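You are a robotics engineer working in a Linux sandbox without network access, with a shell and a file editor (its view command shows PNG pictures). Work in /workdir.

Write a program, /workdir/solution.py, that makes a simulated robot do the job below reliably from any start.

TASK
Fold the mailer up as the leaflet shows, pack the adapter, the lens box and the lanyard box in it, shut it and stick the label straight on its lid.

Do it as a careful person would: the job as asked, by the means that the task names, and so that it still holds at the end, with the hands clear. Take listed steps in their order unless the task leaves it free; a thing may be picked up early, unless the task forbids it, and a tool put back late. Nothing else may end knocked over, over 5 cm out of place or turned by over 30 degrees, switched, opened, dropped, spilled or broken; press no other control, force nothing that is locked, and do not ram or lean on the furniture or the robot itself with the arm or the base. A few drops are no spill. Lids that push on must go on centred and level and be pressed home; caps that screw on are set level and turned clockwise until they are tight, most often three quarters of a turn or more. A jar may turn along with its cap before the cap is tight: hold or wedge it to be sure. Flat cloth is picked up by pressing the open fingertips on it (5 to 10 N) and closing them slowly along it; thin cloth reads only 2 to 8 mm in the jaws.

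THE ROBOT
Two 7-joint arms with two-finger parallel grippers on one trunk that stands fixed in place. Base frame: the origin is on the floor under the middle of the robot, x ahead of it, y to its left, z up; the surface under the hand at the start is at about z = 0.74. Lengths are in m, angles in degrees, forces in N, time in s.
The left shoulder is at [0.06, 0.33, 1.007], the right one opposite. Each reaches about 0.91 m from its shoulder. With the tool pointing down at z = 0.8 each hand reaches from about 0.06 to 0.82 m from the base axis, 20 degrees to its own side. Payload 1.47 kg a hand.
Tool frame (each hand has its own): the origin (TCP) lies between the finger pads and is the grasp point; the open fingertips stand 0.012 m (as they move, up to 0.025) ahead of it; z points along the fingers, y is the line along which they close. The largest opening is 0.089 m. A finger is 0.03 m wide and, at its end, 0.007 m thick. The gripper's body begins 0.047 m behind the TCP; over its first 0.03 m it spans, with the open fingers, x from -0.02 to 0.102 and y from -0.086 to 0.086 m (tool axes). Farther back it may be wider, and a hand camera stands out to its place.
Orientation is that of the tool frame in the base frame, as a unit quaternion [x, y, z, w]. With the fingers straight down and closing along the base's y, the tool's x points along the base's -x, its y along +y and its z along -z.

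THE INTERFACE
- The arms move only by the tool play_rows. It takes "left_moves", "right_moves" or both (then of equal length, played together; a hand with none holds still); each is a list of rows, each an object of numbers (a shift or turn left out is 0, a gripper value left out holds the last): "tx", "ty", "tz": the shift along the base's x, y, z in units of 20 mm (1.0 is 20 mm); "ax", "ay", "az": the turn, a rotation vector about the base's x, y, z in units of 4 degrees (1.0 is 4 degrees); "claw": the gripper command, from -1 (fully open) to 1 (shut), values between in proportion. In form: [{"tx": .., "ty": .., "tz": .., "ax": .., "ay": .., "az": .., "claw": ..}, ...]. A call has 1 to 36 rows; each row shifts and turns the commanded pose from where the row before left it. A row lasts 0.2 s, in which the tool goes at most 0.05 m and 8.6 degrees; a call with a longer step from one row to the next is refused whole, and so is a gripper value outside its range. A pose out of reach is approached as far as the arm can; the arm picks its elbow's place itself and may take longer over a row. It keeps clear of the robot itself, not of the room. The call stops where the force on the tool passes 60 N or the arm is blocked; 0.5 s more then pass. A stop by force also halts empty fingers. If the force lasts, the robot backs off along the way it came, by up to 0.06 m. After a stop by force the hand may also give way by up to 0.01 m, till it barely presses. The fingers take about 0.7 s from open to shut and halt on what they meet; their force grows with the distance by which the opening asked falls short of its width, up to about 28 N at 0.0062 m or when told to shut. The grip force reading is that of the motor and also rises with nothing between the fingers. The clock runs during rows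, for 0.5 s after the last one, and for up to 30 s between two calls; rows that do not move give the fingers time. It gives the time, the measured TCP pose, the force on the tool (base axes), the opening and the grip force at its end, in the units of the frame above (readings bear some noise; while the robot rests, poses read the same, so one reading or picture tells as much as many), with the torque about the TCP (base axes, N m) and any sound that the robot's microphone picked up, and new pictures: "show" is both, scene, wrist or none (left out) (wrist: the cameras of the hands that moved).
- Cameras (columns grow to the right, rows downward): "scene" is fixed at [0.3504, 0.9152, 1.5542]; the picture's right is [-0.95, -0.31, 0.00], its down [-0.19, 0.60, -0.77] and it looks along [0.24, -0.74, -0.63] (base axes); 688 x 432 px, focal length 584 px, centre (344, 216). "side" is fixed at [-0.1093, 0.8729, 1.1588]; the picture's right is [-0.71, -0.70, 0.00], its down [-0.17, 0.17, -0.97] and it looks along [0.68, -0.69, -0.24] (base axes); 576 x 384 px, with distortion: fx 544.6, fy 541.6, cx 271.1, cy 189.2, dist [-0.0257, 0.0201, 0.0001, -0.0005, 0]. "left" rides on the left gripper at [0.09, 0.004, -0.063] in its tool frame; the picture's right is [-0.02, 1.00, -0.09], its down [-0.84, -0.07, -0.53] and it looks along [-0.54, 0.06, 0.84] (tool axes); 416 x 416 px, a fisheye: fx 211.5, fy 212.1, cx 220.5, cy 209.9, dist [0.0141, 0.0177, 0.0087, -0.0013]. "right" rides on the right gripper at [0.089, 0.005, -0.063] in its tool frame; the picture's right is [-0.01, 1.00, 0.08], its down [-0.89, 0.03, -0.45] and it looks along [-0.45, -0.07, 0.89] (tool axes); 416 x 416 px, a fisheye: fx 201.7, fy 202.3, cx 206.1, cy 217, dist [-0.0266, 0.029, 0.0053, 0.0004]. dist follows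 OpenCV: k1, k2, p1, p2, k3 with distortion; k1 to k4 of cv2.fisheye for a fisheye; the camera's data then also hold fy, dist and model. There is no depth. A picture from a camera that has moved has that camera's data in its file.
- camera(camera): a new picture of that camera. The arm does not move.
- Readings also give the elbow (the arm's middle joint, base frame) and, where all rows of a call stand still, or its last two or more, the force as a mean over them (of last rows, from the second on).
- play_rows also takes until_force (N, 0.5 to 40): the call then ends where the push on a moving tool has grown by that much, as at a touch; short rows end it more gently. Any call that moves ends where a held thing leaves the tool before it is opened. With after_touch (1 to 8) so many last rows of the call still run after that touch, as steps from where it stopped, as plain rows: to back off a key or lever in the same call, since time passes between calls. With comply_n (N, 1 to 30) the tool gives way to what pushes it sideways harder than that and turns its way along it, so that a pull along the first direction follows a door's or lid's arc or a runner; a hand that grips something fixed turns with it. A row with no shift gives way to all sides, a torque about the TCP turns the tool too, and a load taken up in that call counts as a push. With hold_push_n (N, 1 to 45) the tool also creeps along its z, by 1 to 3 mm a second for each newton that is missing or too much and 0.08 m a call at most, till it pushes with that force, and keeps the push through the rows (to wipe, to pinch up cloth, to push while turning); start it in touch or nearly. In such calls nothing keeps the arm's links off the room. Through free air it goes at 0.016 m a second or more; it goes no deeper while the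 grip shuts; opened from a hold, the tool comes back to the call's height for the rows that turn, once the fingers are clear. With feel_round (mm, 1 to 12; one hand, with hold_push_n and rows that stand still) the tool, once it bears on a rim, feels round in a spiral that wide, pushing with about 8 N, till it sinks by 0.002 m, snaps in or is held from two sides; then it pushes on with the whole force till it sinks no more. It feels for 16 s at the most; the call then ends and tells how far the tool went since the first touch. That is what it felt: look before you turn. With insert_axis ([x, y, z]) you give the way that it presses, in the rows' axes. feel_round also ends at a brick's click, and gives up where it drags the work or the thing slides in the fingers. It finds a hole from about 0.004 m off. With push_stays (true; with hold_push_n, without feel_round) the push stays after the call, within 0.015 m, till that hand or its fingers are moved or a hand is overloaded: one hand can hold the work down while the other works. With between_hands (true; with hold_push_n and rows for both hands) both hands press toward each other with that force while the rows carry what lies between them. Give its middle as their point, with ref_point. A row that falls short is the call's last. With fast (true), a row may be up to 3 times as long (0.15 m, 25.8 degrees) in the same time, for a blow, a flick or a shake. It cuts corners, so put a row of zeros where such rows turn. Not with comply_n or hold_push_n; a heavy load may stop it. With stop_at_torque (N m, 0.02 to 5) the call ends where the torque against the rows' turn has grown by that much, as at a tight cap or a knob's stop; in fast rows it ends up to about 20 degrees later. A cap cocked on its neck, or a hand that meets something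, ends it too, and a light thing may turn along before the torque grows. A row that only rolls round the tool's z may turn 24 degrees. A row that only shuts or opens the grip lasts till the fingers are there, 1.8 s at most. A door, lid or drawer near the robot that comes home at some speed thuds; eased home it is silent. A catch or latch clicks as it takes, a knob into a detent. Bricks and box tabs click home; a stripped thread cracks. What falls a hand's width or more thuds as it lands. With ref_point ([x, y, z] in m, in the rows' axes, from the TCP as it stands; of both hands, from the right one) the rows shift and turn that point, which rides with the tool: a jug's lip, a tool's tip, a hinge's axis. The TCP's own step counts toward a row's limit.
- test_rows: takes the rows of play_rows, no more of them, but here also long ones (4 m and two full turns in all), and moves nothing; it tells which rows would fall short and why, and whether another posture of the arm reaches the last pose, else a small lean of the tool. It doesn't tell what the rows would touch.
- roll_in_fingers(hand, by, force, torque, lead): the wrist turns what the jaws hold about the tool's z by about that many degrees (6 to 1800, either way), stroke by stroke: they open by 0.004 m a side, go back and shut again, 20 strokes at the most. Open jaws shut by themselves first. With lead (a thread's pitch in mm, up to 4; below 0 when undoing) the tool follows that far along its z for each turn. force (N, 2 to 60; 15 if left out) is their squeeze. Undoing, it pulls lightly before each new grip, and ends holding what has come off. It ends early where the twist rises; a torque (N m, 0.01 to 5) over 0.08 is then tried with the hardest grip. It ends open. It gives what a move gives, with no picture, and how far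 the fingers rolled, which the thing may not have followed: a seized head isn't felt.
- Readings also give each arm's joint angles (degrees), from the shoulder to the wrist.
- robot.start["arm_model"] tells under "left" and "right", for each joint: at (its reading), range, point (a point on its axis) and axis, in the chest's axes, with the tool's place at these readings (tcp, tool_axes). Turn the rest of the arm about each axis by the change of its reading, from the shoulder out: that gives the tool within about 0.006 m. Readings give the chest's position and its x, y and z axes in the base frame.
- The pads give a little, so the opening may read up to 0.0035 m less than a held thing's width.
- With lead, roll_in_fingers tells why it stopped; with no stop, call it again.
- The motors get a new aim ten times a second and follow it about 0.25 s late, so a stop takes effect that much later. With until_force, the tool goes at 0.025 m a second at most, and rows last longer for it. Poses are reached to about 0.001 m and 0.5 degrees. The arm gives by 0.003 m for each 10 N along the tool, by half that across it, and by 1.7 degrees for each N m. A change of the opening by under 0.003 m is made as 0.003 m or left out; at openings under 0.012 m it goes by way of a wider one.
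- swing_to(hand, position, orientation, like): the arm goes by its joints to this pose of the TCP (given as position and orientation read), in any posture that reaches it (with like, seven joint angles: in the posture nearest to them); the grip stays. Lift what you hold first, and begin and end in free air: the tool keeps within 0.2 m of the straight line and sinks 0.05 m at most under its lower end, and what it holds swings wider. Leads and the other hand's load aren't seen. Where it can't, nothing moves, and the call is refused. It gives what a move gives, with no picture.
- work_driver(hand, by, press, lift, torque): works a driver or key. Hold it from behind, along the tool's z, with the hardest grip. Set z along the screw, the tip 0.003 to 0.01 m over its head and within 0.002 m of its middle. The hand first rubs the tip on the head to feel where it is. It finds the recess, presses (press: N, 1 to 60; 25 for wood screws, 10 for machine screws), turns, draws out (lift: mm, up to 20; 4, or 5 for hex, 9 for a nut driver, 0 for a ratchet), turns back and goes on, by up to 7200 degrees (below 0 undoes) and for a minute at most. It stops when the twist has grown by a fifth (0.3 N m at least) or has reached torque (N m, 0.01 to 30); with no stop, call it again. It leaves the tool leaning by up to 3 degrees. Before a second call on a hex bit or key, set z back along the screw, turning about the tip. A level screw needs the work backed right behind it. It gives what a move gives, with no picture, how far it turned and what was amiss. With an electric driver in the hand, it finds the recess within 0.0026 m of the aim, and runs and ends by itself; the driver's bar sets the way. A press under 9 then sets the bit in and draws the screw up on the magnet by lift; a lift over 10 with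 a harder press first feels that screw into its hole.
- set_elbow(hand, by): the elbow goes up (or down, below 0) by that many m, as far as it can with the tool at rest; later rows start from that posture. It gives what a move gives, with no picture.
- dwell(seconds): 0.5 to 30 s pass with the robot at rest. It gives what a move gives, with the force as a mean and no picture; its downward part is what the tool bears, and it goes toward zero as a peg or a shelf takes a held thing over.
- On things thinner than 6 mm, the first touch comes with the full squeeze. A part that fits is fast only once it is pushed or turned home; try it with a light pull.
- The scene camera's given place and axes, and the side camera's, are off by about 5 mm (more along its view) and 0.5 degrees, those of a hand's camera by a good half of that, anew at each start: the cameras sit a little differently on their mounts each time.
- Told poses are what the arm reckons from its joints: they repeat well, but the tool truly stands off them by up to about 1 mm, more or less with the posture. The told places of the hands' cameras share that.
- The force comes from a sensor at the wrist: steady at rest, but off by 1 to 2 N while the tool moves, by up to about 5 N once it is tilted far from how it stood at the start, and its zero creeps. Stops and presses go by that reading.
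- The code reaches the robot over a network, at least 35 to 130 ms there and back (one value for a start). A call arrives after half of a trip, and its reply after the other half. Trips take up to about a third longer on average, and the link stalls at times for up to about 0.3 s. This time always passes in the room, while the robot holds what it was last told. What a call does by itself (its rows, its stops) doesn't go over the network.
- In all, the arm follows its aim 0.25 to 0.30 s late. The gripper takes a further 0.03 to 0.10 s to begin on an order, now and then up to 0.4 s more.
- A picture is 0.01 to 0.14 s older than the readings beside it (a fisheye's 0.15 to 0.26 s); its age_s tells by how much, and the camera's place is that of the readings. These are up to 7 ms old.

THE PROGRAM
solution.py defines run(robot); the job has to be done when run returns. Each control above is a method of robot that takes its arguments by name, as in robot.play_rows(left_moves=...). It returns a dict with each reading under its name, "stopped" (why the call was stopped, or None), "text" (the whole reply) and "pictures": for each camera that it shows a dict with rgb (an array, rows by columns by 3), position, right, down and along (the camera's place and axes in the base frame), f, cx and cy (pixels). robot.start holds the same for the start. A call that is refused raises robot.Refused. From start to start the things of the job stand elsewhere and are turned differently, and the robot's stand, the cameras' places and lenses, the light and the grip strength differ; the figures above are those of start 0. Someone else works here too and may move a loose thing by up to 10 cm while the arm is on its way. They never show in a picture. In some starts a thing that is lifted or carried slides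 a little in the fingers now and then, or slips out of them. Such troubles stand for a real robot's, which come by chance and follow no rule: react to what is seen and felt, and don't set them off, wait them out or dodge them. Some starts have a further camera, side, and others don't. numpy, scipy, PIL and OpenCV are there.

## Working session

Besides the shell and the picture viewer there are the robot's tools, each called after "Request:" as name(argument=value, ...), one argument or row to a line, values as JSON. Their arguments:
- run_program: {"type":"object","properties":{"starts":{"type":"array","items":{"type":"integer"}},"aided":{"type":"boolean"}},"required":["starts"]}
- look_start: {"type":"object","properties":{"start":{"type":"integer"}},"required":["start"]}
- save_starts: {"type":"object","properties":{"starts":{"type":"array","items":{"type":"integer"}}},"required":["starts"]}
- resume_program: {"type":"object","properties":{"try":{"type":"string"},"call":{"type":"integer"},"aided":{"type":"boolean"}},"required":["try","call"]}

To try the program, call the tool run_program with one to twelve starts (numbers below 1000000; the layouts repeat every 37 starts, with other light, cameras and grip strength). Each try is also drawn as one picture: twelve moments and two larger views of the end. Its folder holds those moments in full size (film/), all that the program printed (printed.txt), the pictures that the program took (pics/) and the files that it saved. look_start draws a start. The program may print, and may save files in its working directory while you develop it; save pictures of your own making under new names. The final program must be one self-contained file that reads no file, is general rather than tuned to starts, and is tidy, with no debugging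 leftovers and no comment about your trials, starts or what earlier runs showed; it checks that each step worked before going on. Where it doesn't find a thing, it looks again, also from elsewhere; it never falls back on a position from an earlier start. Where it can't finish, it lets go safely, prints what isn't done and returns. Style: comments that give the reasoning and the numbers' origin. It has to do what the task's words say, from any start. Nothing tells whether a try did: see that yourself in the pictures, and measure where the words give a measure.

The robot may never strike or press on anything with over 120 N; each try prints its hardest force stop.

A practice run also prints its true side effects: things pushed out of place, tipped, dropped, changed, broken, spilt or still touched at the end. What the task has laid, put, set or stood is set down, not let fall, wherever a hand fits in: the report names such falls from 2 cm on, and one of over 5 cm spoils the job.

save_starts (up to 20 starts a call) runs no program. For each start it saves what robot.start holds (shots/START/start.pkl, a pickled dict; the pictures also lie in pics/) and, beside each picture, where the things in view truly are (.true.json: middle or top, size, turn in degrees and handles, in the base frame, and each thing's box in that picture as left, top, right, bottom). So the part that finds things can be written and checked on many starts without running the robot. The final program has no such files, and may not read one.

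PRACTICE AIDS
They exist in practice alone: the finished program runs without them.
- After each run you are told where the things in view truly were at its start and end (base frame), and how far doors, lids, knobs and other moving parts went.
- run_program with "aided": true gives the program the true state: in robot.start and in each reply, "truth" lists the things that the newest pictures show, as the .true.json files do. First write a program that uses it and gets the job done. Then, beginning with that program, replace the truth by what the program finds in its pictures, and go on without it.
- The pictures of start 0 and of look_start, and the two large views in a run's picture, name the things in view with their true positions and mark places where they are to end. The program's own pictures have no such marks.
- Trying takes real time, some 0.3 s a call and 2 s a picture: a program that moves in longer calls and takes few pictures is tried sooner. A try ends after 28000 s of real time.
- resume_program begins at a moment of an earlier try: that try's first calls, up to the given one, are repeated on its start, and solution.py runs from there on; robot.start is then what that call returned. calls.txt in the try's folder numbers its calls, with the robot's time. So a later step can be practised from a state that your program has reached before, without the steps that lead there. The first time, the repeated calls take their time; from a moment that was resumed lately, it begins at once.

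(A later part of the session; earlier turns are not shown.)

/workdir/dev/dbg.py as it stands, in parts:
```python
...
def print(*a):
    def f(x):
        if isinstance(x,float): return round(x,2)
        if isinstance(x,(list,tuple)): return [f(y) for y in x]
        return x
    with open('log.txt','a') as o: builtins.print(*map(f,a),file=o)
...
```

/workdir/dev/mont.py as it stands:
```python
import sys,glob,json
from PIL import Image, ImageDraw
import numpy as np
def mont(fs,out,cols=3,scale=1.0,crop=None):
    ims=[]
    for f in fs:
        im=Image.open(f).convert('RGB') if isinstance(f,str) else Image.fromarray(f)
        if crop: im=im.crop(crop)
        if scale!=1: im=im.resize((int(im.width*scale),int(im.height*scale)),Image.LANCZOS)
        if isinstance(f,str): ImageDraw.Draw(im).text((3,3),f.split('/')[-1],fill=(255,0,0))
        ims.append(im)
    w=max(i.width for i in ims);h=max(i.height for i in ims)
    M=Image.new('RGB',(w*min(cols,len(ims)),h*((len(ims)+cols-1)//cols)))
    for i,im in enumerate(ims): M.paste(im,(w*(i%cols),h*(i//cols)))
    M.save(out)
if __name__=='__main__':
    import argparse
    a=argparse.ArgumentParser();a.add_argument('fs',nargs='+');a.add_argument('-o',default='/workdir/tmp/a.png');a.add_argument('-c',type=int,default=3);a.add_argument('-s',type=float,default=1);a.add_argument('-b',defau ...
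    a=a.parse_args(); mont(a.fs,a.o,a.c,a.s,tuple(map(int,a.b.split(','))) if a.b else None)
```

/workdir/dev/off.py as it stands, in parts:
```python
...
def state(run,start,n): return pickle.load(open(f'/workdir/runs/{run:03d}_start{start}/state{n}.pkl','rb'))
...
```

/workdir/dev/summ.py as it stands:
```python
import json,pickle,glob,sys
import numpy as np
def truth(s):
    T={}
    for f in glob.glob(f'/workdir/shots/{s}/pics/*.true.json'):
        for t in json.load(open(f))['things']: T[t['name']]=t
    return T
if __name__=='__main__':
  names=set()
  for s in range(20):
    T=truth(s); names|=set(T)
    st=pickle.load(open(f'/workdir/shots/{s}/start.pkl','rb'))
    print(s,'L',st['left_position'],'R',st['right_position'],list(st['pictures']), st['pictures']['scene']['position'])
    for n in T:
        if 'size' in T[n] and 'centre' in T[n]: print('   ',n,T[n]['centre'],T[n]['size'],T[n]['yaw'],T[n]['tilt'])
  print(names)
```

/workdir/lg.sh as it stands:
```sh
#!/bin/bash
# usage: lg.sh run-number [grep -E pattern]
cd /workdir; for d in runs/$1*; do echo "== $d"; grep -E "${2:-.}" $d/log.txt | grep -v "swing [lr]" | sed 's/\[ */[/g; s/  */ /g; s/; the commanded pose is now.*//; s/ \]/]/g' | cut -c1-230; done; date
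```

Request:
run_program(
  starts=[3,11,24],
  aided=true,
)

```text
start 3: the program ran to its end; ended at 103 s after 61 calls; force stops 0; side effects: none; picture: runs/068_start3/film.png
truly, at the start (base frame, m): mailer middle [0.532, 0.009, 0.741], turned -115.0 degrees; adapter middle [0.497, 0.399, 0.756], turned 119.0 degrees; mailer inside top [0.535, 0.008, 0.743], turned -115.0 degrees; lens box middle [0.401, 0.361, 0.755], turned 22.0 degrees; lanyard box middle [0.597, 0.384, 0.752], turned -85.0 degrees; label middle [0.628, -0.334, 0.815], turned -52.0 degrees; mailer right front ear middle [0.418, -0.058, 0.741], turned to -0.0 degrees (shut 90.0, open 0.0); mailer right outer wall middle [0.479, -0.101, 0.741], turned to -0.0 degrees (shut 90.0, open 0.0); mailer right wall top middle [0.466, -0.131, 0.741], turned to -0.0 degrees (shut 90.0, open 0.0); mailer front wall middle [0.464, 0.042, 0.741], turned to 0.0 degrees (shut 90.0, open 0.0); mailer right inner wall middle [0.452, -0.159, 0.741], turned to -0.0 degrees (shut 90.0, open 0.0); mailer right back ear middle [0.552, -0.122, 0.741], turned to 0.0 degrees (shut 90.0, open 0.0); mailer back wall middle [0.6, -0.023, 0.741], turned to -0.0 degrees (shut 90.0, open 0.0); picking tray middle [0.505, 0.377, 0.744], turned -78.0 degrees; mailer right lid wing middle [0.623, -0.147, 0.741], turned to 0.0 degrees (shut 90.0, open 0.0); mailer left front ear middle [0.512, 0.14, 0.741], turned to -0.0 degrees (shut 90.0, open 0.0)
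truly, at the end (base frame, m): mailer middle [0.448, -0.02, 0.741], turned -72.0 degrees; adapter middle [0.497, 0.399, 0.756], turned 119.0 degrees; mailer inside top [0.452, -0.019, 0.743], turned -72.0 degrees; lens box middle [0.401, 0.361, 0.755], turned 22.0 degrees; lanyard box middle [0.597, 0.384, 0.752], turned -85.0 degrees; label middle [0.628, -0.334, 0.815], turned -52.0 degrees; mailer left back ear middle [0.485, 0.107, 0.741], turned to 0.4 degrees (shut 90.0, open 0.0); mailer left lid wing middle [0.558, 0.124, 0.741], turned to 0.4 degrees (shut 90.0, open 0.0); mailer left inner wall middle [0.391, 0.157, 0.742], turned to 0.3 degrees (shut 90.0, open 0.0); mailer left wall top middle [0.4, 0.127, 0.741], turned to 0.4 degrees (shut 90.0, open 0.0); mailer left outer wall middle [0.41, 0.096, 0.741], turned to -0.0 degrees (shut 90.0, open 0.0); picking tray middle [0.505, 0.377, 0.744], turned -78.0 degrees; mailer back wall middle [0.52, 0.003, 0.741], turned to -0.0 degrees (shut 90.0, open 0.0); mailer lid middle [0.591, 0.026, 0.741], turned to 0.1 degrees (shut 90.0, open 0.0); mailer left front ear middle [0.344, 0.062, 0.741], turned to 0.6 degrees (shut 90.0, open 0.0); mailer tuck flap middle [0.657, 0.048, 0.742], turned to 0.1 degrees (shut 90.0, open 0.0)
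truly, parts that move: mailer right front ear turns from 90 (shut) to 0 (open) degrees: -0 at the start, -0 to -0 on the way, 0 at the end; mailer right outer wall turns from 90 (shut) to 0 (open) degrees: -0 at the start, -0 to 0.8 on the way, 0.2 at the end; mailer right wall top turns from 90 (shut) to 0 (open) degrees: -0 at the start, -0.4 to -0 on the way, -0.1 at the end; mailer front wall turns from 90 (shut) to 0 (open) degrees: 0 at the start, 0 to 0 on the way, 0 at the end; mailer right inner wall turns from 90 (shut) to 0 (open) degrees: -0 at the start, -0.7 to 0.2 on the way, 0.2 at the end; mailer right back ear turns from 90 (shut) to 0 (open) degrees: 0 at the start, 0 to 0 on the way, 0 at the end; mailer back wall turns from 90 (shut) to 0 (open) degrees: -0 at the start, -0 to 0.2 on the way, -0 at the end; mailer right lid wing turns from 90 (shut) to 0 (open) degrees: 0 at the start, 0 to 0 on the way, 0 at the end

start 11: the program ran to its end; ended at 88 s after 48 calls; force stops 0; side effects: none; picture: runs/068_start11/film.png
truly, at the start (base frame, m): mailer middle [0.573, 0.144, 0.735], turned -49.0 degrees; adapter middle [0.517, 0.613, 0.75], turned -41.0 degrees; mailer inside top [0.576, 0.146, 0.736], turned -49.0 degrees; lens box middle [0.495, 0.54, 0.748], turned 20.0 degrees; lanyard box middle [0.485, 0.409, 0.746], turned -59.0 degrees; label middle [0.674, -0.142, 0.809], turned -67.0 degrees; picking tray middle [0.508, 0.517, 0.738], turned 162.0 degrees; mailer front wall middle [0.516, 0.095, 0.735], turned to 0.0 degrees (shut 90.0, open 0.0); mailer right front ear middle [0.589, 0.012, 0.735], turned to -0.0 degrees (shut 90.0, open 0.0); mailer left inner wall middle [0.452, 0.285, 0.735],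 turned to -0.0 degrees (shut 90.0, open 0.0); mailer left front ear middle [0.446, 0.179, 0.735], turned to -0.0 degrees (shut 90.0, open 0.0); mailer left wall top middle [0.473, 0.261, 0.735], turned to -0.0 degrees (shut 90.0, open 0.0); mailer left back ear middle [0.558, 0.275, 0.735], turned to 0.0 degrees (shut 90.0, open 0.0); mailer right outer wall middle [0.653, 0.051, 0.735], turned to -0.0 degrees (shut 90.0, open 0.0); mailer left lid wing middle [0.619, 0.319, 0.735], turned to 0.0 degrees (shut 90.0, open 0.0); mailer left outer wall middle [0.494, 0.236, 0.735], turned to -0.0 degrees (shut 90.0, open 0.0)
truly, at the end (base frame, m): mailer middle [0.573, 0.144, 0.735], turned -49.0 degrees; adapter middle [0.517, 0.613, 0.75], turned -41.0 degrees; mailer inside top [0.577, 0.146, 0.736], turned -49.0 degrees; lens box middle [0.495, 0.54, 0.748], turned 20.0 degrees; lanyard box middle [0.485, 0.409, 0.746], turned -59.0 degrees; label middle [0.674, -0.142, 0.809], turned -67.0 degrees; mailer right inner wall middle [0.695, 0.002, 0.735], turned to -0.0 degrees (shut 90.0, open 0.0); label feeder middle [0.723, -0.122, 0.771], turned -67.0 degrees; mailer right wall top middle [0.674, 0.026, 0.735], turned to -0.0 degrees (shut 90.0, open 0.0); mailer right outer wall middle [0.653, 0.051, 0.735], turned to 0.0 degrees (shut 90.0, open 0.0); mailer right front ear middle [0.589, 0.012, 0.735], turned to 0.0 degrees (shut 90.0, open 0.0); mailer right back ear middle [0.701, 0.108, 0.735], turned to 0.0 degrees (shut 90.0, open 0.0); mailer right lid wing middle [0.754, 0.163, 0.735], turned to 0.0 degrees (shut 90.0, open 0.0); mailer front wall middle [0.516, 0.095, 0.735], turned to 0.0 degrees (shut 90.0, open 0.0); mailer back wall middle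 [0.631, 0.193, 0.735], turned to -0.0 degrees (shut 90.0, open 0.0); mailer left inner wall middle [0.452, 0.285, 0.735], turned to -0.0 degrees (shut 90.0, open 0.0)
truly, parts that move: mailer front wall turns from 90 (shut) to 0 (open) degrees: 0 at the start, 0 to 0 on the way, 0 at the end; mailer right front ear turns from 90 (shut) to 0 (open) degrees: -0 at the start, -0 to -0 on the way, 0 at the end; mailer left inner wall turns from 90 (shut) to 0 (open) degrees: -0 at the start, -0 to -0 on the way, -0 at the end; mailer left front ear turns from 90 (shut) to 0 (open) degrees: -0 at the start, -0 to -0 on the way, -0 at the end; mailer left wall top turns from 90 (shut) to 0 (open) degrees: -0 at the start, -0 to -0 on the way, -0 at the end; mailer left back ear turns from 90 (shut) to 0 (open) degrees: 0 at the start, 0 to 0 on the way, 0 at the end; mailer right outer wall turns from 90 (shut) to 0 (open) degrees: -0 at the start, -0 to -0 on the way, 0 at the end; mailer left lid wing turns from 90 (shut) to 0 (open) degrees: 0 at the start, 0 to 0 on the way, 0 at the end

start 24: the program ran to its end; ended at 180 s after 98 calls; force stops 1, the hardest at 60 N; side effects: wo box is still touched; wo box left dust is still touched; picture: runs/068_start24/film.png
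truly, at the start (base frame, m): mailer middle [0.531, -0.266, 0.747], turned -96.0 degrees; adapter middle [0.726, 0.182, 0.764], turned 27.0 degrees; mailer inside top [0.535, -0.266, 0.749], turned -96.0 degrees; lens box middle [0.65, 0.165, 0.761], turned 134.0 degrees; lanyard box middle [0.552, 0.132, 0.759], turned 21.0 degrees; label middle [0.562, -0.487, 0.821], turned -112.0 degrees; mailer right front ear middle [0.445, -0.367, 0.747], turned to -0.0 degrees (shut 90.0, open 0.0); mailer right outer wall middle [0.518, -0.387, 0.747], turned to -0.0 degrees (shut 90.0, open 0.0); mailer front wall middle [0.456, -0.257, 0.747], turned to 0.0 degrees (shut 90.0, open 0.0); mailer right wall top middle [0.514, -0.42, 0.747], turned to -0.0 degrees (shut 90.0, open 0.0); mailer right inner wall middle [0.511, -0.451, 0.747], turned to -0.0 degrees (shut 90.0, open 0.0); mailer right back ear middle [0.592, -0.383, 0.747], turned to 0.0 degrees (shut 90.0, open 0.0); mailer back wall middle [0.606, -0.274, 0.747], turned to -0.0 degrees (shut 90.0, open 0.0); mailer left inner wall middle [0.551, -0.08, 0.747], turned to -0.0 degrees (shut 90.0, open 0.0); label feeder middle [0.611, -0.507, 0.783], turned -112.0 degrees; mailer left front ear middle [0.469, -0.148, 0.747], turned to -0.0 degrees (shut 90.0, open 0.0)
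truly, at the end (base frame, m): mailer middle [0.535, -0.149, 0.75], turned -89.0 degrees; adapter middle [0.726, 0.182, 0.764], turned 27.0 degrees; mailer inside top [0.539, -0.149, 0.752], turned -89.0 degrees; lens box middle [0.65, 0.165, 0.761], turned 134.0 degrees; lanyard box middle [0.552, 0.132, 0.759], turned 21.0 degrees; label middle [0.562, -0.487, 0.821], turned -112.0 degrees; mailer left lid wing middle [0.666, -0.045, 0.807], turned to 16.3 degrees (shut 90.0, open 0.0); mailer front wall middle [0.486, -0.15, 0.776], turned to 86.6 degrees (shut 90.0, open 0.0); mailer right front ear middle [0.481, -0.259, 0.774], turned to -18.3 degrees (shut 90.0, open 0.0); mailer left back ear middle [0.604, -0.038, 0.765], turned to 1.3 degrees (shut 90.0, open 0.0); mailer right outer wall middle [0.537, -0.272, 0.75], turned to 0.8 degrees (shut 90.0, open 0.0); mailer back wall middle [0.608, -0.148, 0.765], turned to 23.0 degrees (shut 90.0, open 0.0); mailer right back ear middle [0.608, -0.258, 0.765], turned to 1.2 degrees (shut 90.0, open 0.0); mailer right wall top middle [0.538, -0.304, 0.751], turned to 1.3 degrees (shut 90.0, open 0.0); mailer lid middle [0.672, -0.147, 0.802], turned to 7.1 degrees (shut 90.0, open 0.0); mailer tuck flap middle [0.73, -0.146, 0.84], turned to -0.0 degrees (shut 90.0, open 0.0)
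truly, parts that move: mailer right front ear turns from 90 (shut) to 0 (open) degrees: -0 at the start, -53.2 to 0.8 on the way, -18.3 at the end; mailer right outer wall turns from 90 (shut) to 0 (open) degrees: -0 at the start, -0 to 10.8 on the way, 0.8 at the end; mailer front wall turns from 90 (shut) to 0 (open) degrees: 0 at the start, 0 to 153.4 on the way, 86.6 at the end; mailer right wall top turns from 90 (shut) to 0 (open) degrees: -0 at the start, -0.1 to 3.5 on the way, 1.3 at the end; mailer right inner wall turns from 90 (shut) to 0 (open) degrees: -0 at the start, -1.5 to 2.6 on the way, 2.6 at the end; mailer right back ear turns from 90 (shut) to 0 (open) degrees: 0 at the start, 0 to 4.5 on the way, 1.2 at the end; mailer back wall turns from 90 (shut) to 0 (open) degrees: -0 at the start, -0.1 to 23.2 on the way, 23 at the end; mailer left inner wall turns from 90 (shut) to 0 (open) degrees: -0 at the start, -0.9 to 1.2 on the way, 1.2 at the end
```

```bash
cd /workdir && ./lg.sh 068 "^##|pressed|FAIL|fail|STOP|REFUS|reach|click|ears|DONE|limits" 
```

```text
== runs/068_start11
## 0 find the things call 0 t=0
## 1 lay the blank ready call 42 t=77
 [43] play_rows: ['right hand out of reach, approached as far as the arm can: row 21 (row 21: the arm is stretched; short by 0.009 m and 2.0 degrees)']
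 [44] play_rows: ['right hand out of reach, approached as far as the arm can: row 1 (row 1: the arm is stretched; short by 0.008 m and 2.0 degrees)']
 [45] play_rows: ['right hand out of reach, approached as far as the arm can: row 1 (row 1: the arm is stretched; short by 0.02 m and 2.0 degrees)']
FAILED Trouble('out of reach, approached as far as the arm can: row 1 (row 1: the arm is stretched; short by 0.02 m and 2.0 degrees')
 48 fail L [-262 90 240] w88.8 [1 0 0] d[0.5 0.2 -0.3] t0 
== runs/068_start24
## 0 find the things call 0 t=0
## 1 lay the blank ready call 42 t=73
## 2 raise the front wall call 53 t=95
## 3 crease the front wall call 70 t=128
 78 pressed L [-37 -20 17] w0.0 [6 0 12] R [31 24 7] w0.0 [1 1 34] d[-0.3 -1.4 0.3] t0 F=153 LFE=-53 RFE=-53 
## 4 raise the back wall call 84 t=163
 [95] STOP stopped in row 10 (right hand): the force on the tool passed its limit at 60 N (the readings are from after the stop); the command
FAILED Trouble('stopped in row 10 (right hand): the force on the tool passed its limit at 60 N (the readings are from after the stop)
 98 fail L [-103 151 52] w0.0 [-1 1 0] R [31 -11 7] w0.0 [1 -3 5] d[0.7 1.1 -0.3] t3 B=23 LW=16 lid=7 
== runs/068_start3
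## 0 find the things call 0 t=0
## 1 lay the blank ready call 40 t=71
## 2 raise the front wall call 51 t=91
 [58] STOP stopped in row 5 (left hand): the held thing left the tool
FAILED Trouble('stopped in row 5 (left hand): the held thing left the tool
 61 fail L [-196 107 110] w75.1 [0 0 0] d[-20.7 53.3 -18.] t0 
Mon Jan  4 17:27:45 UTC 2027
```

```bash
cd /workdir && sed -n '/^## 4/,$p' runs/068_start24/log.txt | cut -c1-200; sed -n '84,98p' runs/068_start24/calls.txt | tr '\n' ';'; echo; sed -n '/^## 2/,$p' runs/068_start3/log.txt | cut -c1-200; cd dev; python - <<'E'
from off import *
for st in (3,11,24):
    d=state(68,st,1); print({k:round(v,1) for k,v in d['tray'].items()},{k:d['T']['picking tray'][k] for k in('centre','yaw','size')})
E
```

```text
## 4 raise the back wall call 84 t=163
  88 loc l m0.93/242 mv [0 0 0] d[ 0.7 -0.9 -0.3] t0  F(86) B(-1) lid(1) 
  92 under L [-100  151   30] w0.0 [0 0 0] d[-5.3  0.2 -0.3] t17 F=90 RBE=4 RO=11 
  [95] STOP stopped in row 10 (right hand): the force on the tool passed its limit at 60 N (the readings are from after the stop); the command
FAILED Trouble('stopped in row 10 (right hand): the force on the tool passed its limit at 60 N (the readings are from after the stop); the commanded pose is now the measured one')
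  98 fail L [-103  151   52] w0.0 [-1  1  0] R [ 31 -11   7] w0.0 [ 1 -3  5] d[ 0.7  1.1 -0.3] t3 B=23 LW=16 lid=7 
84 162.7 s camera;85 163.6 s play_rows;86 165.2 s play_rows;87 166.2 s dwell;88 166.3 s camera;89 169.8 s play_rows;90 171.4 s play_rows;91 173.4 s play_rows;92 173.4 s camera;93 175.2 s play_rows;94 177.2 s play_rows;95 180.0 s play_rows;96 180.0 s camera;97 180.1 s camera;98 180.2 s camera;
## 2 raise the front wall call 51 t=91
  55 loc l m0.95/155 mv [ 0 -2  0] d[-0.2 -1.7  0. ] t0  
  57 pinch L [-204    1    1] w84.0 [0 0 0] d[-1.2 -0.7 -1. ] t0  
  [58] STOP stopped in row 5 (left hand): the held thing left the tool; the commanded pose is now the measured one
FAILED Trouble('stopped in row 5 (left hand): the held thing left the tool; the commanded pose is now the measured one')
  61 fail L [-196  107  110] w75.1 [0 0 0] d[-20.7  53.3 -18. ] t0  
{'x': 505.6, 'y': 378.1, 'z': 739.7, 'yaw': -78.3, 'width': 122.9, 'length': 264.9, 'height': 10} {'centre': [0.505, 0.377, 0.744], 'yaw': -78.0, 'size': [0.123, 0.268, 0.009]}
{'x': 507.4, 'y': 516.3, 'z': 733.4, 'yaw': -17.8, 'width': 131.3, 'length': 295.2, 'height': 10} {'centre': [0.508, 0.517, 0.738], 'yaw': 162.0, 'size': [0.131, 0.296, 0.01]}
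{'x': 637.1, 'y': 150.5, 'z': 745.4, 'yaw': -82.4, 'width': 116.2, 'length': 301.6, 'height': 10} {'centre': [0.637, 0.152, 0.751], 'yaw': 98.0, 'size': [0.116, 0.302, 0.01]}
```

```bash
cd /workdir && wc -l src/*.py dev/*.py && cat mk.sh lg.sh
```

```text
    90 src/a_head.py
   251 src/b_arm.py
    77 src/c_model.py
   312 src/d_vision.py
   136 src/e_plan.py
   535 src/f_job.py
   246 src/g_pack.py
    29 dev/aid.py
     2 dev/armstart.py
    96 dev/dbg.py
    24 dev/e1.py
    22 dev/e2.py
    10 dev/e3.py
    18 dev/ed.py
   277 dev/f_job_old.py
    17 dev/geo.py
    54 dev/geom.py
   203 dev/lib0.py
    52 dev/mock.py
    19 dev/mont.py
    27 dev/off.py
    36 dev/p1.py
    16 dev/poses.py
     5 dev/shotsm.py
    16 dev/summ.py
    16 dev/t.py
    13 dev/top.py
    15 dev/util.py
    27 dev/v1.py
    30 dev/v2.py
    27 dev/x1.py
     5 dev/x10.py
    20 dev/x11.py
    14 dev/x12.py
    15 dev/x13.py
    20 dev/x14.py
    24 dev/x15.py
    19 dev/x16.py
     8 dev/x17.py
    25 dev/x18.py
    42 dev/x2.py
    19 dev/x3.py
    26 dev/x4.py
     9 dev/x5.py
    24 dev/x6.py
    13 dev/x7.py
    17 dev/x8.py
     9 dev/x9.py
    22 dev/xh.py
  3029 total
#!/bin/bash
# usage: mk.sh ['python statements appended']
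cd /workdir; (cat src/*.py dev/armstart.py dev/dbg.py; echo; echo "$1") > solution.py && python -c "exec(open('/workdir/solution.py').read())"
#!/bin/bash
# usage: lg.sh run-number [grep -E pattern]
cd /workdir; for d in runs/$1*; do echo "== $d"; grep -E "${2:-.}" $d/log.txt | grep -v "swing [lr]" | sed 's/\[ */[/g; s/  */ /g; s/; the commanded pose is now.*//; s/ \]/]/g' | cut -c1-230; done; date
```

```bash
cd /workdir && cat src/a_head.py src/b_arm.py
```

```text
import re
from collections import namedtuple
from functools import partial
from itertools import product

import cv2
import numpy as np
from scipy import ndimage, sparse
from scipy.sparse.csgraph import dijkstra
from scipy.spatial.transform import Rotation

HANDS = ("left", "right")
HAND = {-1: "left", 1: "right"}  # the hand that serves each side of the mailer
UP = np.array([0.0, 0.0, 1.0])
DOWN = -UP


class Trouble(Exception):
    """A step did not work; the text says which."""


# ---------------------------------------------------------------- geometry

def vec(*values):
    return np.array(values, float)


def unit(v):
    v = np.asarray(v, float)
    return v / np.linalg.norm(v, axis=-1, keepdims=True)


def sin(degrees):
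    return np.sin(np.radians(degrees))


def cos(degrees):
    return np.cos(np.radians(degrees))


def heading(x, y):
    return np.degrees(np.arctan2(y, x))


def wrap(degrees, period=360):
    return (degrees + period / 2) % period - period / 2


def turn(axis, degrees):
    """Rotation matrix about a unit axis."""
    return cv2.Rodrigues(np.asarray(axis, float) * np.radians(degrees))[0]


def turn_between(first, second):
    """Rotation vector, in degrees, that takes one orientation to the other."""
    return Rotation.from_matrix(second @ first.T).as_rotvec(degrees=True)


def from_rotvec(degrees):
    return cv2.Rodrigues(np.radians(np.asarray(degrees, float)))[0]


def aim(camera, lean_u=0.0, lean_v=0.0):
    """Tool orientation: fingers down and the hand's camera toward the heading
    `camera`, then the wrist leaned over toward +u and +v by so many degrees."""
    upright = turn(UP, camera) @ np.diag([1.0, -1.0, -1.0])
    return from_rotvec([-lean_v, lean_u, 0]) @ upright


class Frame:
    """A level frame (u, v, z) with its origin on the table. With side = -1 it
    is mirrored in u, so that one description of a move serves both hands."""

    def __init__(self, origin, yaw, side=1):
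        self.origin, self.yaw, self.side = np.array(origin, float), float(yaw), side
        self.axes = turn(UP, yaw) @ np.diag([side, 1.0, 1.0])

    def mirrored(self, side):
        return Frame(self.origin, self.yaw, side)

    def point(self, local):
        return self.origin + np.asarray(local, float) @ self.axes.T

    def local(self, point):
        return (np.asarray(point, float) - self.origin) @ self.axes

    def orient(self, tool):
        return self.axes @ tool @ np.diag([1.0, self.side, 1.0])


# ---------------------------------------------------------------- the arms

OPEN = 88.8  # the jaws' largest opening
WRIST = 270.0  # from the fingertips back to the wrist
FINGER = vec(15, 6.5)  # half a fingertip's width, and its thickness
# N m per radian at each joint, from pressing the hands on a table and
# comparing the commanded with the measured pose.
JOINT_STIFFNESS = vec(900, 1250, 900, 850, 850, 700, 700)
TOOL_GIVE = vec(0.15, 0.15, 0.3)  # mm per N along the tool's axes (data sheet)

# A commanded TCP pose, the jaws' opening and the least number of rows to it.
Way = namedtuple("Way", "position tool opening rows", defaults=(None, None, None, 1))
PAUSE = Way(rows=2)  # two still rows make the force reading a mean
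SHORT = re.compile(r"out of reach.*?short by ([\d.]+) m and ([\d.]+) degrees")


def finger_length(opening):
    """How far the fingertips stand ahead of the TCP: 12 mm when open; they
    swing on 55 mm links that then stand 35.5 mm out and 42 mm ahead."""
    return 12.0 - 42.0 + np.sqrt(55.0**2 - (35.5 - (OPEN - opening) / 2) ** 2)


class Arm:
    """Kinematics of one arm, from the model that the robot gives."""

    def __init__(self, start, hand):
        model = start["arm_model"][hand]
        chest = np.array(start["chest position"])
        self.zero = np.array(model["at"])
        self.limits = np.array(model["range"]).T + [[3], [-3]]
        self.limits[0, 3] = 35.0  # the elbow is stretched at about 23 degrees; keep some bend
        self.limits[:, 6] = -720, 720  # the last joint is wrapped into its range afterwards
        self.points = 1000 * (np.array(model["point"]) + chest)
        self.axes = unit(model["axis"])
        self.tcp = 1000 * (np.array(model["tcp"]) + chest)
        self.tool = Rotation.from_matrix(np.array(model["tool_axes"]).T).as_matrix()
        self.shoulder = self.points[0]

    def forward(self, joints):
        """TCP, tool orientation, and a point on and the axis of each joint."""
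        rotation, shift, points, axes = np.eye(3), np.zeros(3), [], []
        for point, axis, angle in zip(self.points, self.axes, joints - self.zero):
            points.append(rotation @ point + shift)
            axes.append(rotation @ axis)
            step = turn(axis, angle)
            shift = shift + rotation @ (point - step @ point)
            rotation = rotation @ step
        return rotation @ self.tcp + shift, rotation @ self.tool, np.array(points), np.array(axes)

    def solve(self, position, tool, joints, tidy=False):
        """Joint angles for a pose, near the given ones, and the miss in mm.
        With `tidy`, the spare freedom keeps the elbow up and the last joint
        off its stops."""
        joints = np.array(joints, float)
        for count in range(45):
            tcp, now, points, axes = self.forward(joints)
            error = np.r_[position - tcp, 300 * np.radians(turn_between(now, tool))]
            tidying = tidy and count < 25
            if np.linalg.norm(error) < 0.1 and not tidying:
                break
            jacobian = np.vstack([np.cross(axes, tcp - points).T, 300 * axes.T])
            for _ in range(2):  # the second time without joints that press on a stop
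                inverse = jacobian.T @ np.linalg.inv(jacobian @ jacobian.T + 100 * np.eye(6))
                step = np.degrees(inverse @ error)
                jacobian[:, joints == np.where(step < 0, *self.limits)] = 0
            if tidying:
                wish = np.zeros(7)
                wish[2] = -0.3 * joints[2]
                wish[6] = np.clip(joints[6], -150, 150) - joints[6]
                step += wish - inverse @ jacobian @ wish
            joints = np.clip(joints + step * min(1.0, 20 / (np.abs(step).max() + 1e-9)), *self.limits)
        return joints, np.linalg.norm(error)

    def posture(self, position, tool):
        """The elbow-up joint angles for a pose, and the miss in mm."""
        wrist = position - 250 * tool[:, 2] - self.shoulder
        seed = vec(heading(*wrist[:2]) * self.axes[0, 2], 20, 0, 95, 0, 65, 0)
        now = self.forward(seed)
        seed[6] = turn_between(now[1], tool) @ now[3][6]
        joints, _ = self.solve(position, tool, seed)
        joints[6] = wrap(joints[6])
        return self.solve(position, tool, joints, tidy=True)

    def give(self, joints, force):
        """How far the TCP yields to a force on the tool."""
        tcp, tool, points, axes = self.forward(joints)
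        jacobian = np.cross(axes, tcp - points).T
        in_joints = jacobian @ (jacobian.T @ force / JOINT_STIFFNESS) / 1000
        return in_joints + tool @ (tool.T @ force * TOOL_GIVE)


class Hands:
    """Moves the hands through waypoints. Rows are steps from the commanded
    pose, which differs from the measured one under load, so it is tracked."""

    def __init__(self, robot):
        self.robot, self.reply = robot, robot.start
        self.arms = {hand: Arm(robot.start, hand) for hand in HANDS}
        self.command = {hand: Way(self.position(hand), self.tool(hand), self.opening(hand))
                        for hand in HANDS}

    def position(self, hand):
        return 1000 * np.array(self.reply[hand + "_position"])

    def tool(self, hand):
        return Rotation.from_quat(self.reply[hand + "_orientation"]).as_matrix()

    def opening(self, hand):
        return 1000 * self.reply[hand + "_gripper_width"]

    def force(self, hand):
        return np.array(self.reply[hand + "_ft_force"])

    def joints(self, hand):
        return np.array(self.reply[hand + "_joint angles"])

    def fingertips(self, hand):
        return self.position(hand) + self.tool(hand)[:, 2] * finger_length(self.opening(hand))

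    def balls(self, looking):
        """Middles and radii of balls that cover what a hand's camera sees of the arms."""
        balls = []
        for hand in HANDS:
            tip, (_, across, along) = self.fingertips(hand), self.tool(hand).T
            for (back, out, radius), sign in product(((8, 3, 21), (24, 6, 21), (42, 8, 23), (66, 14, 28)), (-1, 1)):
                balls.append((tip - back * along + sign * (self.opening(hand) / 2 + out) * across, radius))
            balls += [(tip - 112 * along + out * across, 50) for out in (-45, -15, 15, 45)]
            if hand != looking:
                wrist, elbow = tip - WRIST * along, 1000 * np.array(self.reply[hand + "_elbow"])
                balls += [(tip - 100 * along + out * self.tool(hand)[:, 0], 28) for out in (60, 95)]
                balls += [(place, 60) for place in np.linspace(tip - 150 * along, wrist, 4)]
                balls += [(place, 70) for place in np.linspace(wrist, elbow, 7)]
        return balls

    def way(self, hand, frame, tip, tool, opening=0.0, pad=None, corner=None, push=None, rows=1):
        """The waypoint that puts the middle between the fingertips at `tip`.
        With `pad`, a direction, it is the pad's end of the finger on that side,
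        and with `corner` the fingertips' foremost corner in that direction."""
        offset = vec(0, 0, finger_length(opening))
        if pad is not None:
            offset[1] = np.sign(pad @ tool[:, 1]) * opening / 2
        if corner is not None:
            offset[:2] = np.clip(10 * (corner @ tool[:, :2]), -1, 1) * (FINGER + (0, opening / 2))
        tool = frame.orient(tool)
        way = Way(frame.point(tip) - tool @ (offset * (1, frame.side, 1)), tool, opening, rows)
        return way if push is None else self.pushing(hand, way, frame.axes @ push)

    def pushing(self, hand, way, force):
        """The waypoint moved as far into the work as makes that force."""
        joints, _ = self.arms[hand].solve(way.position, way.tool, self.joints(hand))
        return way._replace(position=way.position + self.arms[hand].give(joints, force))

    def _steps(self, hand, ways, stride):
        """One waypoint a row; a row may turn 8.6 degrees at the most."""
        last, steps = self.command[hand], []
        for way in ways:
            way = Way(*(old if new is None else new for old, new in zip(last, way)))
            shift, rotvec = way.position - last.position, turn_between(last.tool, way.tool)
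            rows = int(np.ceil(max(way.rows, np.linalg.norm(shift) / stride,
                                   np.linalg.norm(rotvec) / 8.4) - 1e-6))
            for part in np.arange(1, rows + 1) / rows:
                steps.append(Way(last.position + part * shift, from_rotvec(part * rotvec) @ last.tool,
                                 last.opening + part * (way.opening - last.opening)))
            last = way
        return steps

    @staticmethod
    def _row(last, way):
        values = np.r_[(way.position - last.position) / 20, turn_between(last.tool, way.tool) / 4]
        row = dict(zip(("tx", "ty", "tz", "ax", "ay", "az"), values.tolist()))
        if abs(way.opening - last.opening) > 1e-6:
            row["claw"] = float(np.clip(1 - 2 * way.opening / OPEN, -1, 1))
        return row

    def move(self, paths, stride=40.0, carrying=False, **options):
        """Plays {hand: waypoints}. Returns why it was stopped, or None.

        The robot stops when something leaves its fingers. A flap that they
        only brush counts too, so the move goes on unless `carrying`. It also
        goes on after a row that is only just out of reach."""
        while any(paths.values()):
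            steps = {hand: self._steps(hand, paths.get(hand, []), stride) for hand in HANDS}
            count = min(36, max(map(len, steps.values())))  # a call takes 36 rows
            parts = {hand: [self.command[hand]] + steps[hand][:count] for hand in HANDS}
            parts = {hand: part + part[-1:] * (count + 1 - len(part)) for hand, part in parts.items()}
            rows = {hand + "_moves": [self._row(*pair) for pair in zip(parts[hand], parts[hand][1:])]
                    for hand in HANDS if steps[hand]}
            self.reply = self.robot.play_rows(**rows, **options)
            stopped, short = self.reply["stopped"], SHORT.search(self.reply["text"])
            told = re.search(r"row (\d+)", stopped or (short[0] if short else ""))
            row = int(told[1]) if told else count
            for hand, part in parts.items():
                self.command[hand] = part[row]
                if stopped or f"{hand} hand out of reach" in self.reply["text"]:
                    self._after_stop(hand, stopped or "", part[row - bool(stopped)], part[row])
            if stopped and (carrying or "left the tool" not in stopped):
                return stopped
            if short and (float(short[1]) > 0.015 or float(short[2]) > 12):
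                return short[0]
            paths = {hand: [parts[hand][row]] * bool(stopped) + steps[hand][row:] for hand in HANDS}
        return None

    def _after_stop(self, hand, stopped, before, after):
        """Follows what the robot says it has done with the commanded pose."""
        if "row's line" in stopped:
            along = after.position - before.position
            part = (self.position(hand) - before.position) @ along / (along @ along + 1e-9)
            self.command[hand] = after._replace(position=before.position + part * along)
        else:
            self.command[hand] = Way(self.position(hand), self.tool(hand), before.opening)

    def swing(self, hand, way):
        """Goes by the joints, through free air, to a pose in a tidy posture."""
        like, _ = self.arms[hand].posture(way.position, way.tool)
        if np.abs(like - self.joints(hand)).max() < 20:
            return
        try:
            self.reply = self.robot.swing_to(
                hand=hand, position=(way.position / 1000).tolist(),
                orientation=Rotation.from_matrix(way.tool).as_quat().tolist(), like=like.tolist())
        except self.robot.Refused:
            return
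        if self.reply["stopped"]:
            for each in HANDS:
                self._after_stop(each, self.reply["stopped"], self.command[each], None)
        else:
            self.command[hand] = way._replace(opening=self.command[hand].opening)

    def travel(self, hand, way, height, carrying=False):
        """Goes up to a height, straight across and down to a pose.

        A swing may dip by 80 mm, so the way across is made of rows. They turn
        the tool as evenly turning joints would, which keeps the wrist off its
        stops; a swing on the spot then sets the elbow right."""
        arm, now = self.arms[hand], self.command[hand]
        if (np.linalg.norm(way.position - now.position) < 30
                and np.abs(arm.posture(way.position, way.tool)[0] - self.joints(hand)).max() < 25):
            return self.move({hand: [way]}, carrying=carrying)
        first, last = (place + UP * max(0, height - place[2]) for place in (now.position, way.position))
        joints, (goal, _) = self.joints(hand), arm.posture(last, way.tool)
        count = int(max(np.abs(goal - joints).max() / 24, np.linalg.norm(last - first) / 120)) + 1
        across = [Way(first + part * (last - first), arm.forward(joints + part * (goal - joints))[1])
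                  for part in np.arange(1, count) / count]
        stopped = self.move({hand: [Way(first), *across, way._replace(position=last)]}, carrying=carrying)
        if stopped and "out of reach" not in stopped:
            return stopped
        self.swing(hand, Way(last, way.tool))
        if np.allclose(self.command[hand].position, way.position):
            return None
        return self.move({hand: [way._replace(position=last), way]}, carrying=carrying)
```

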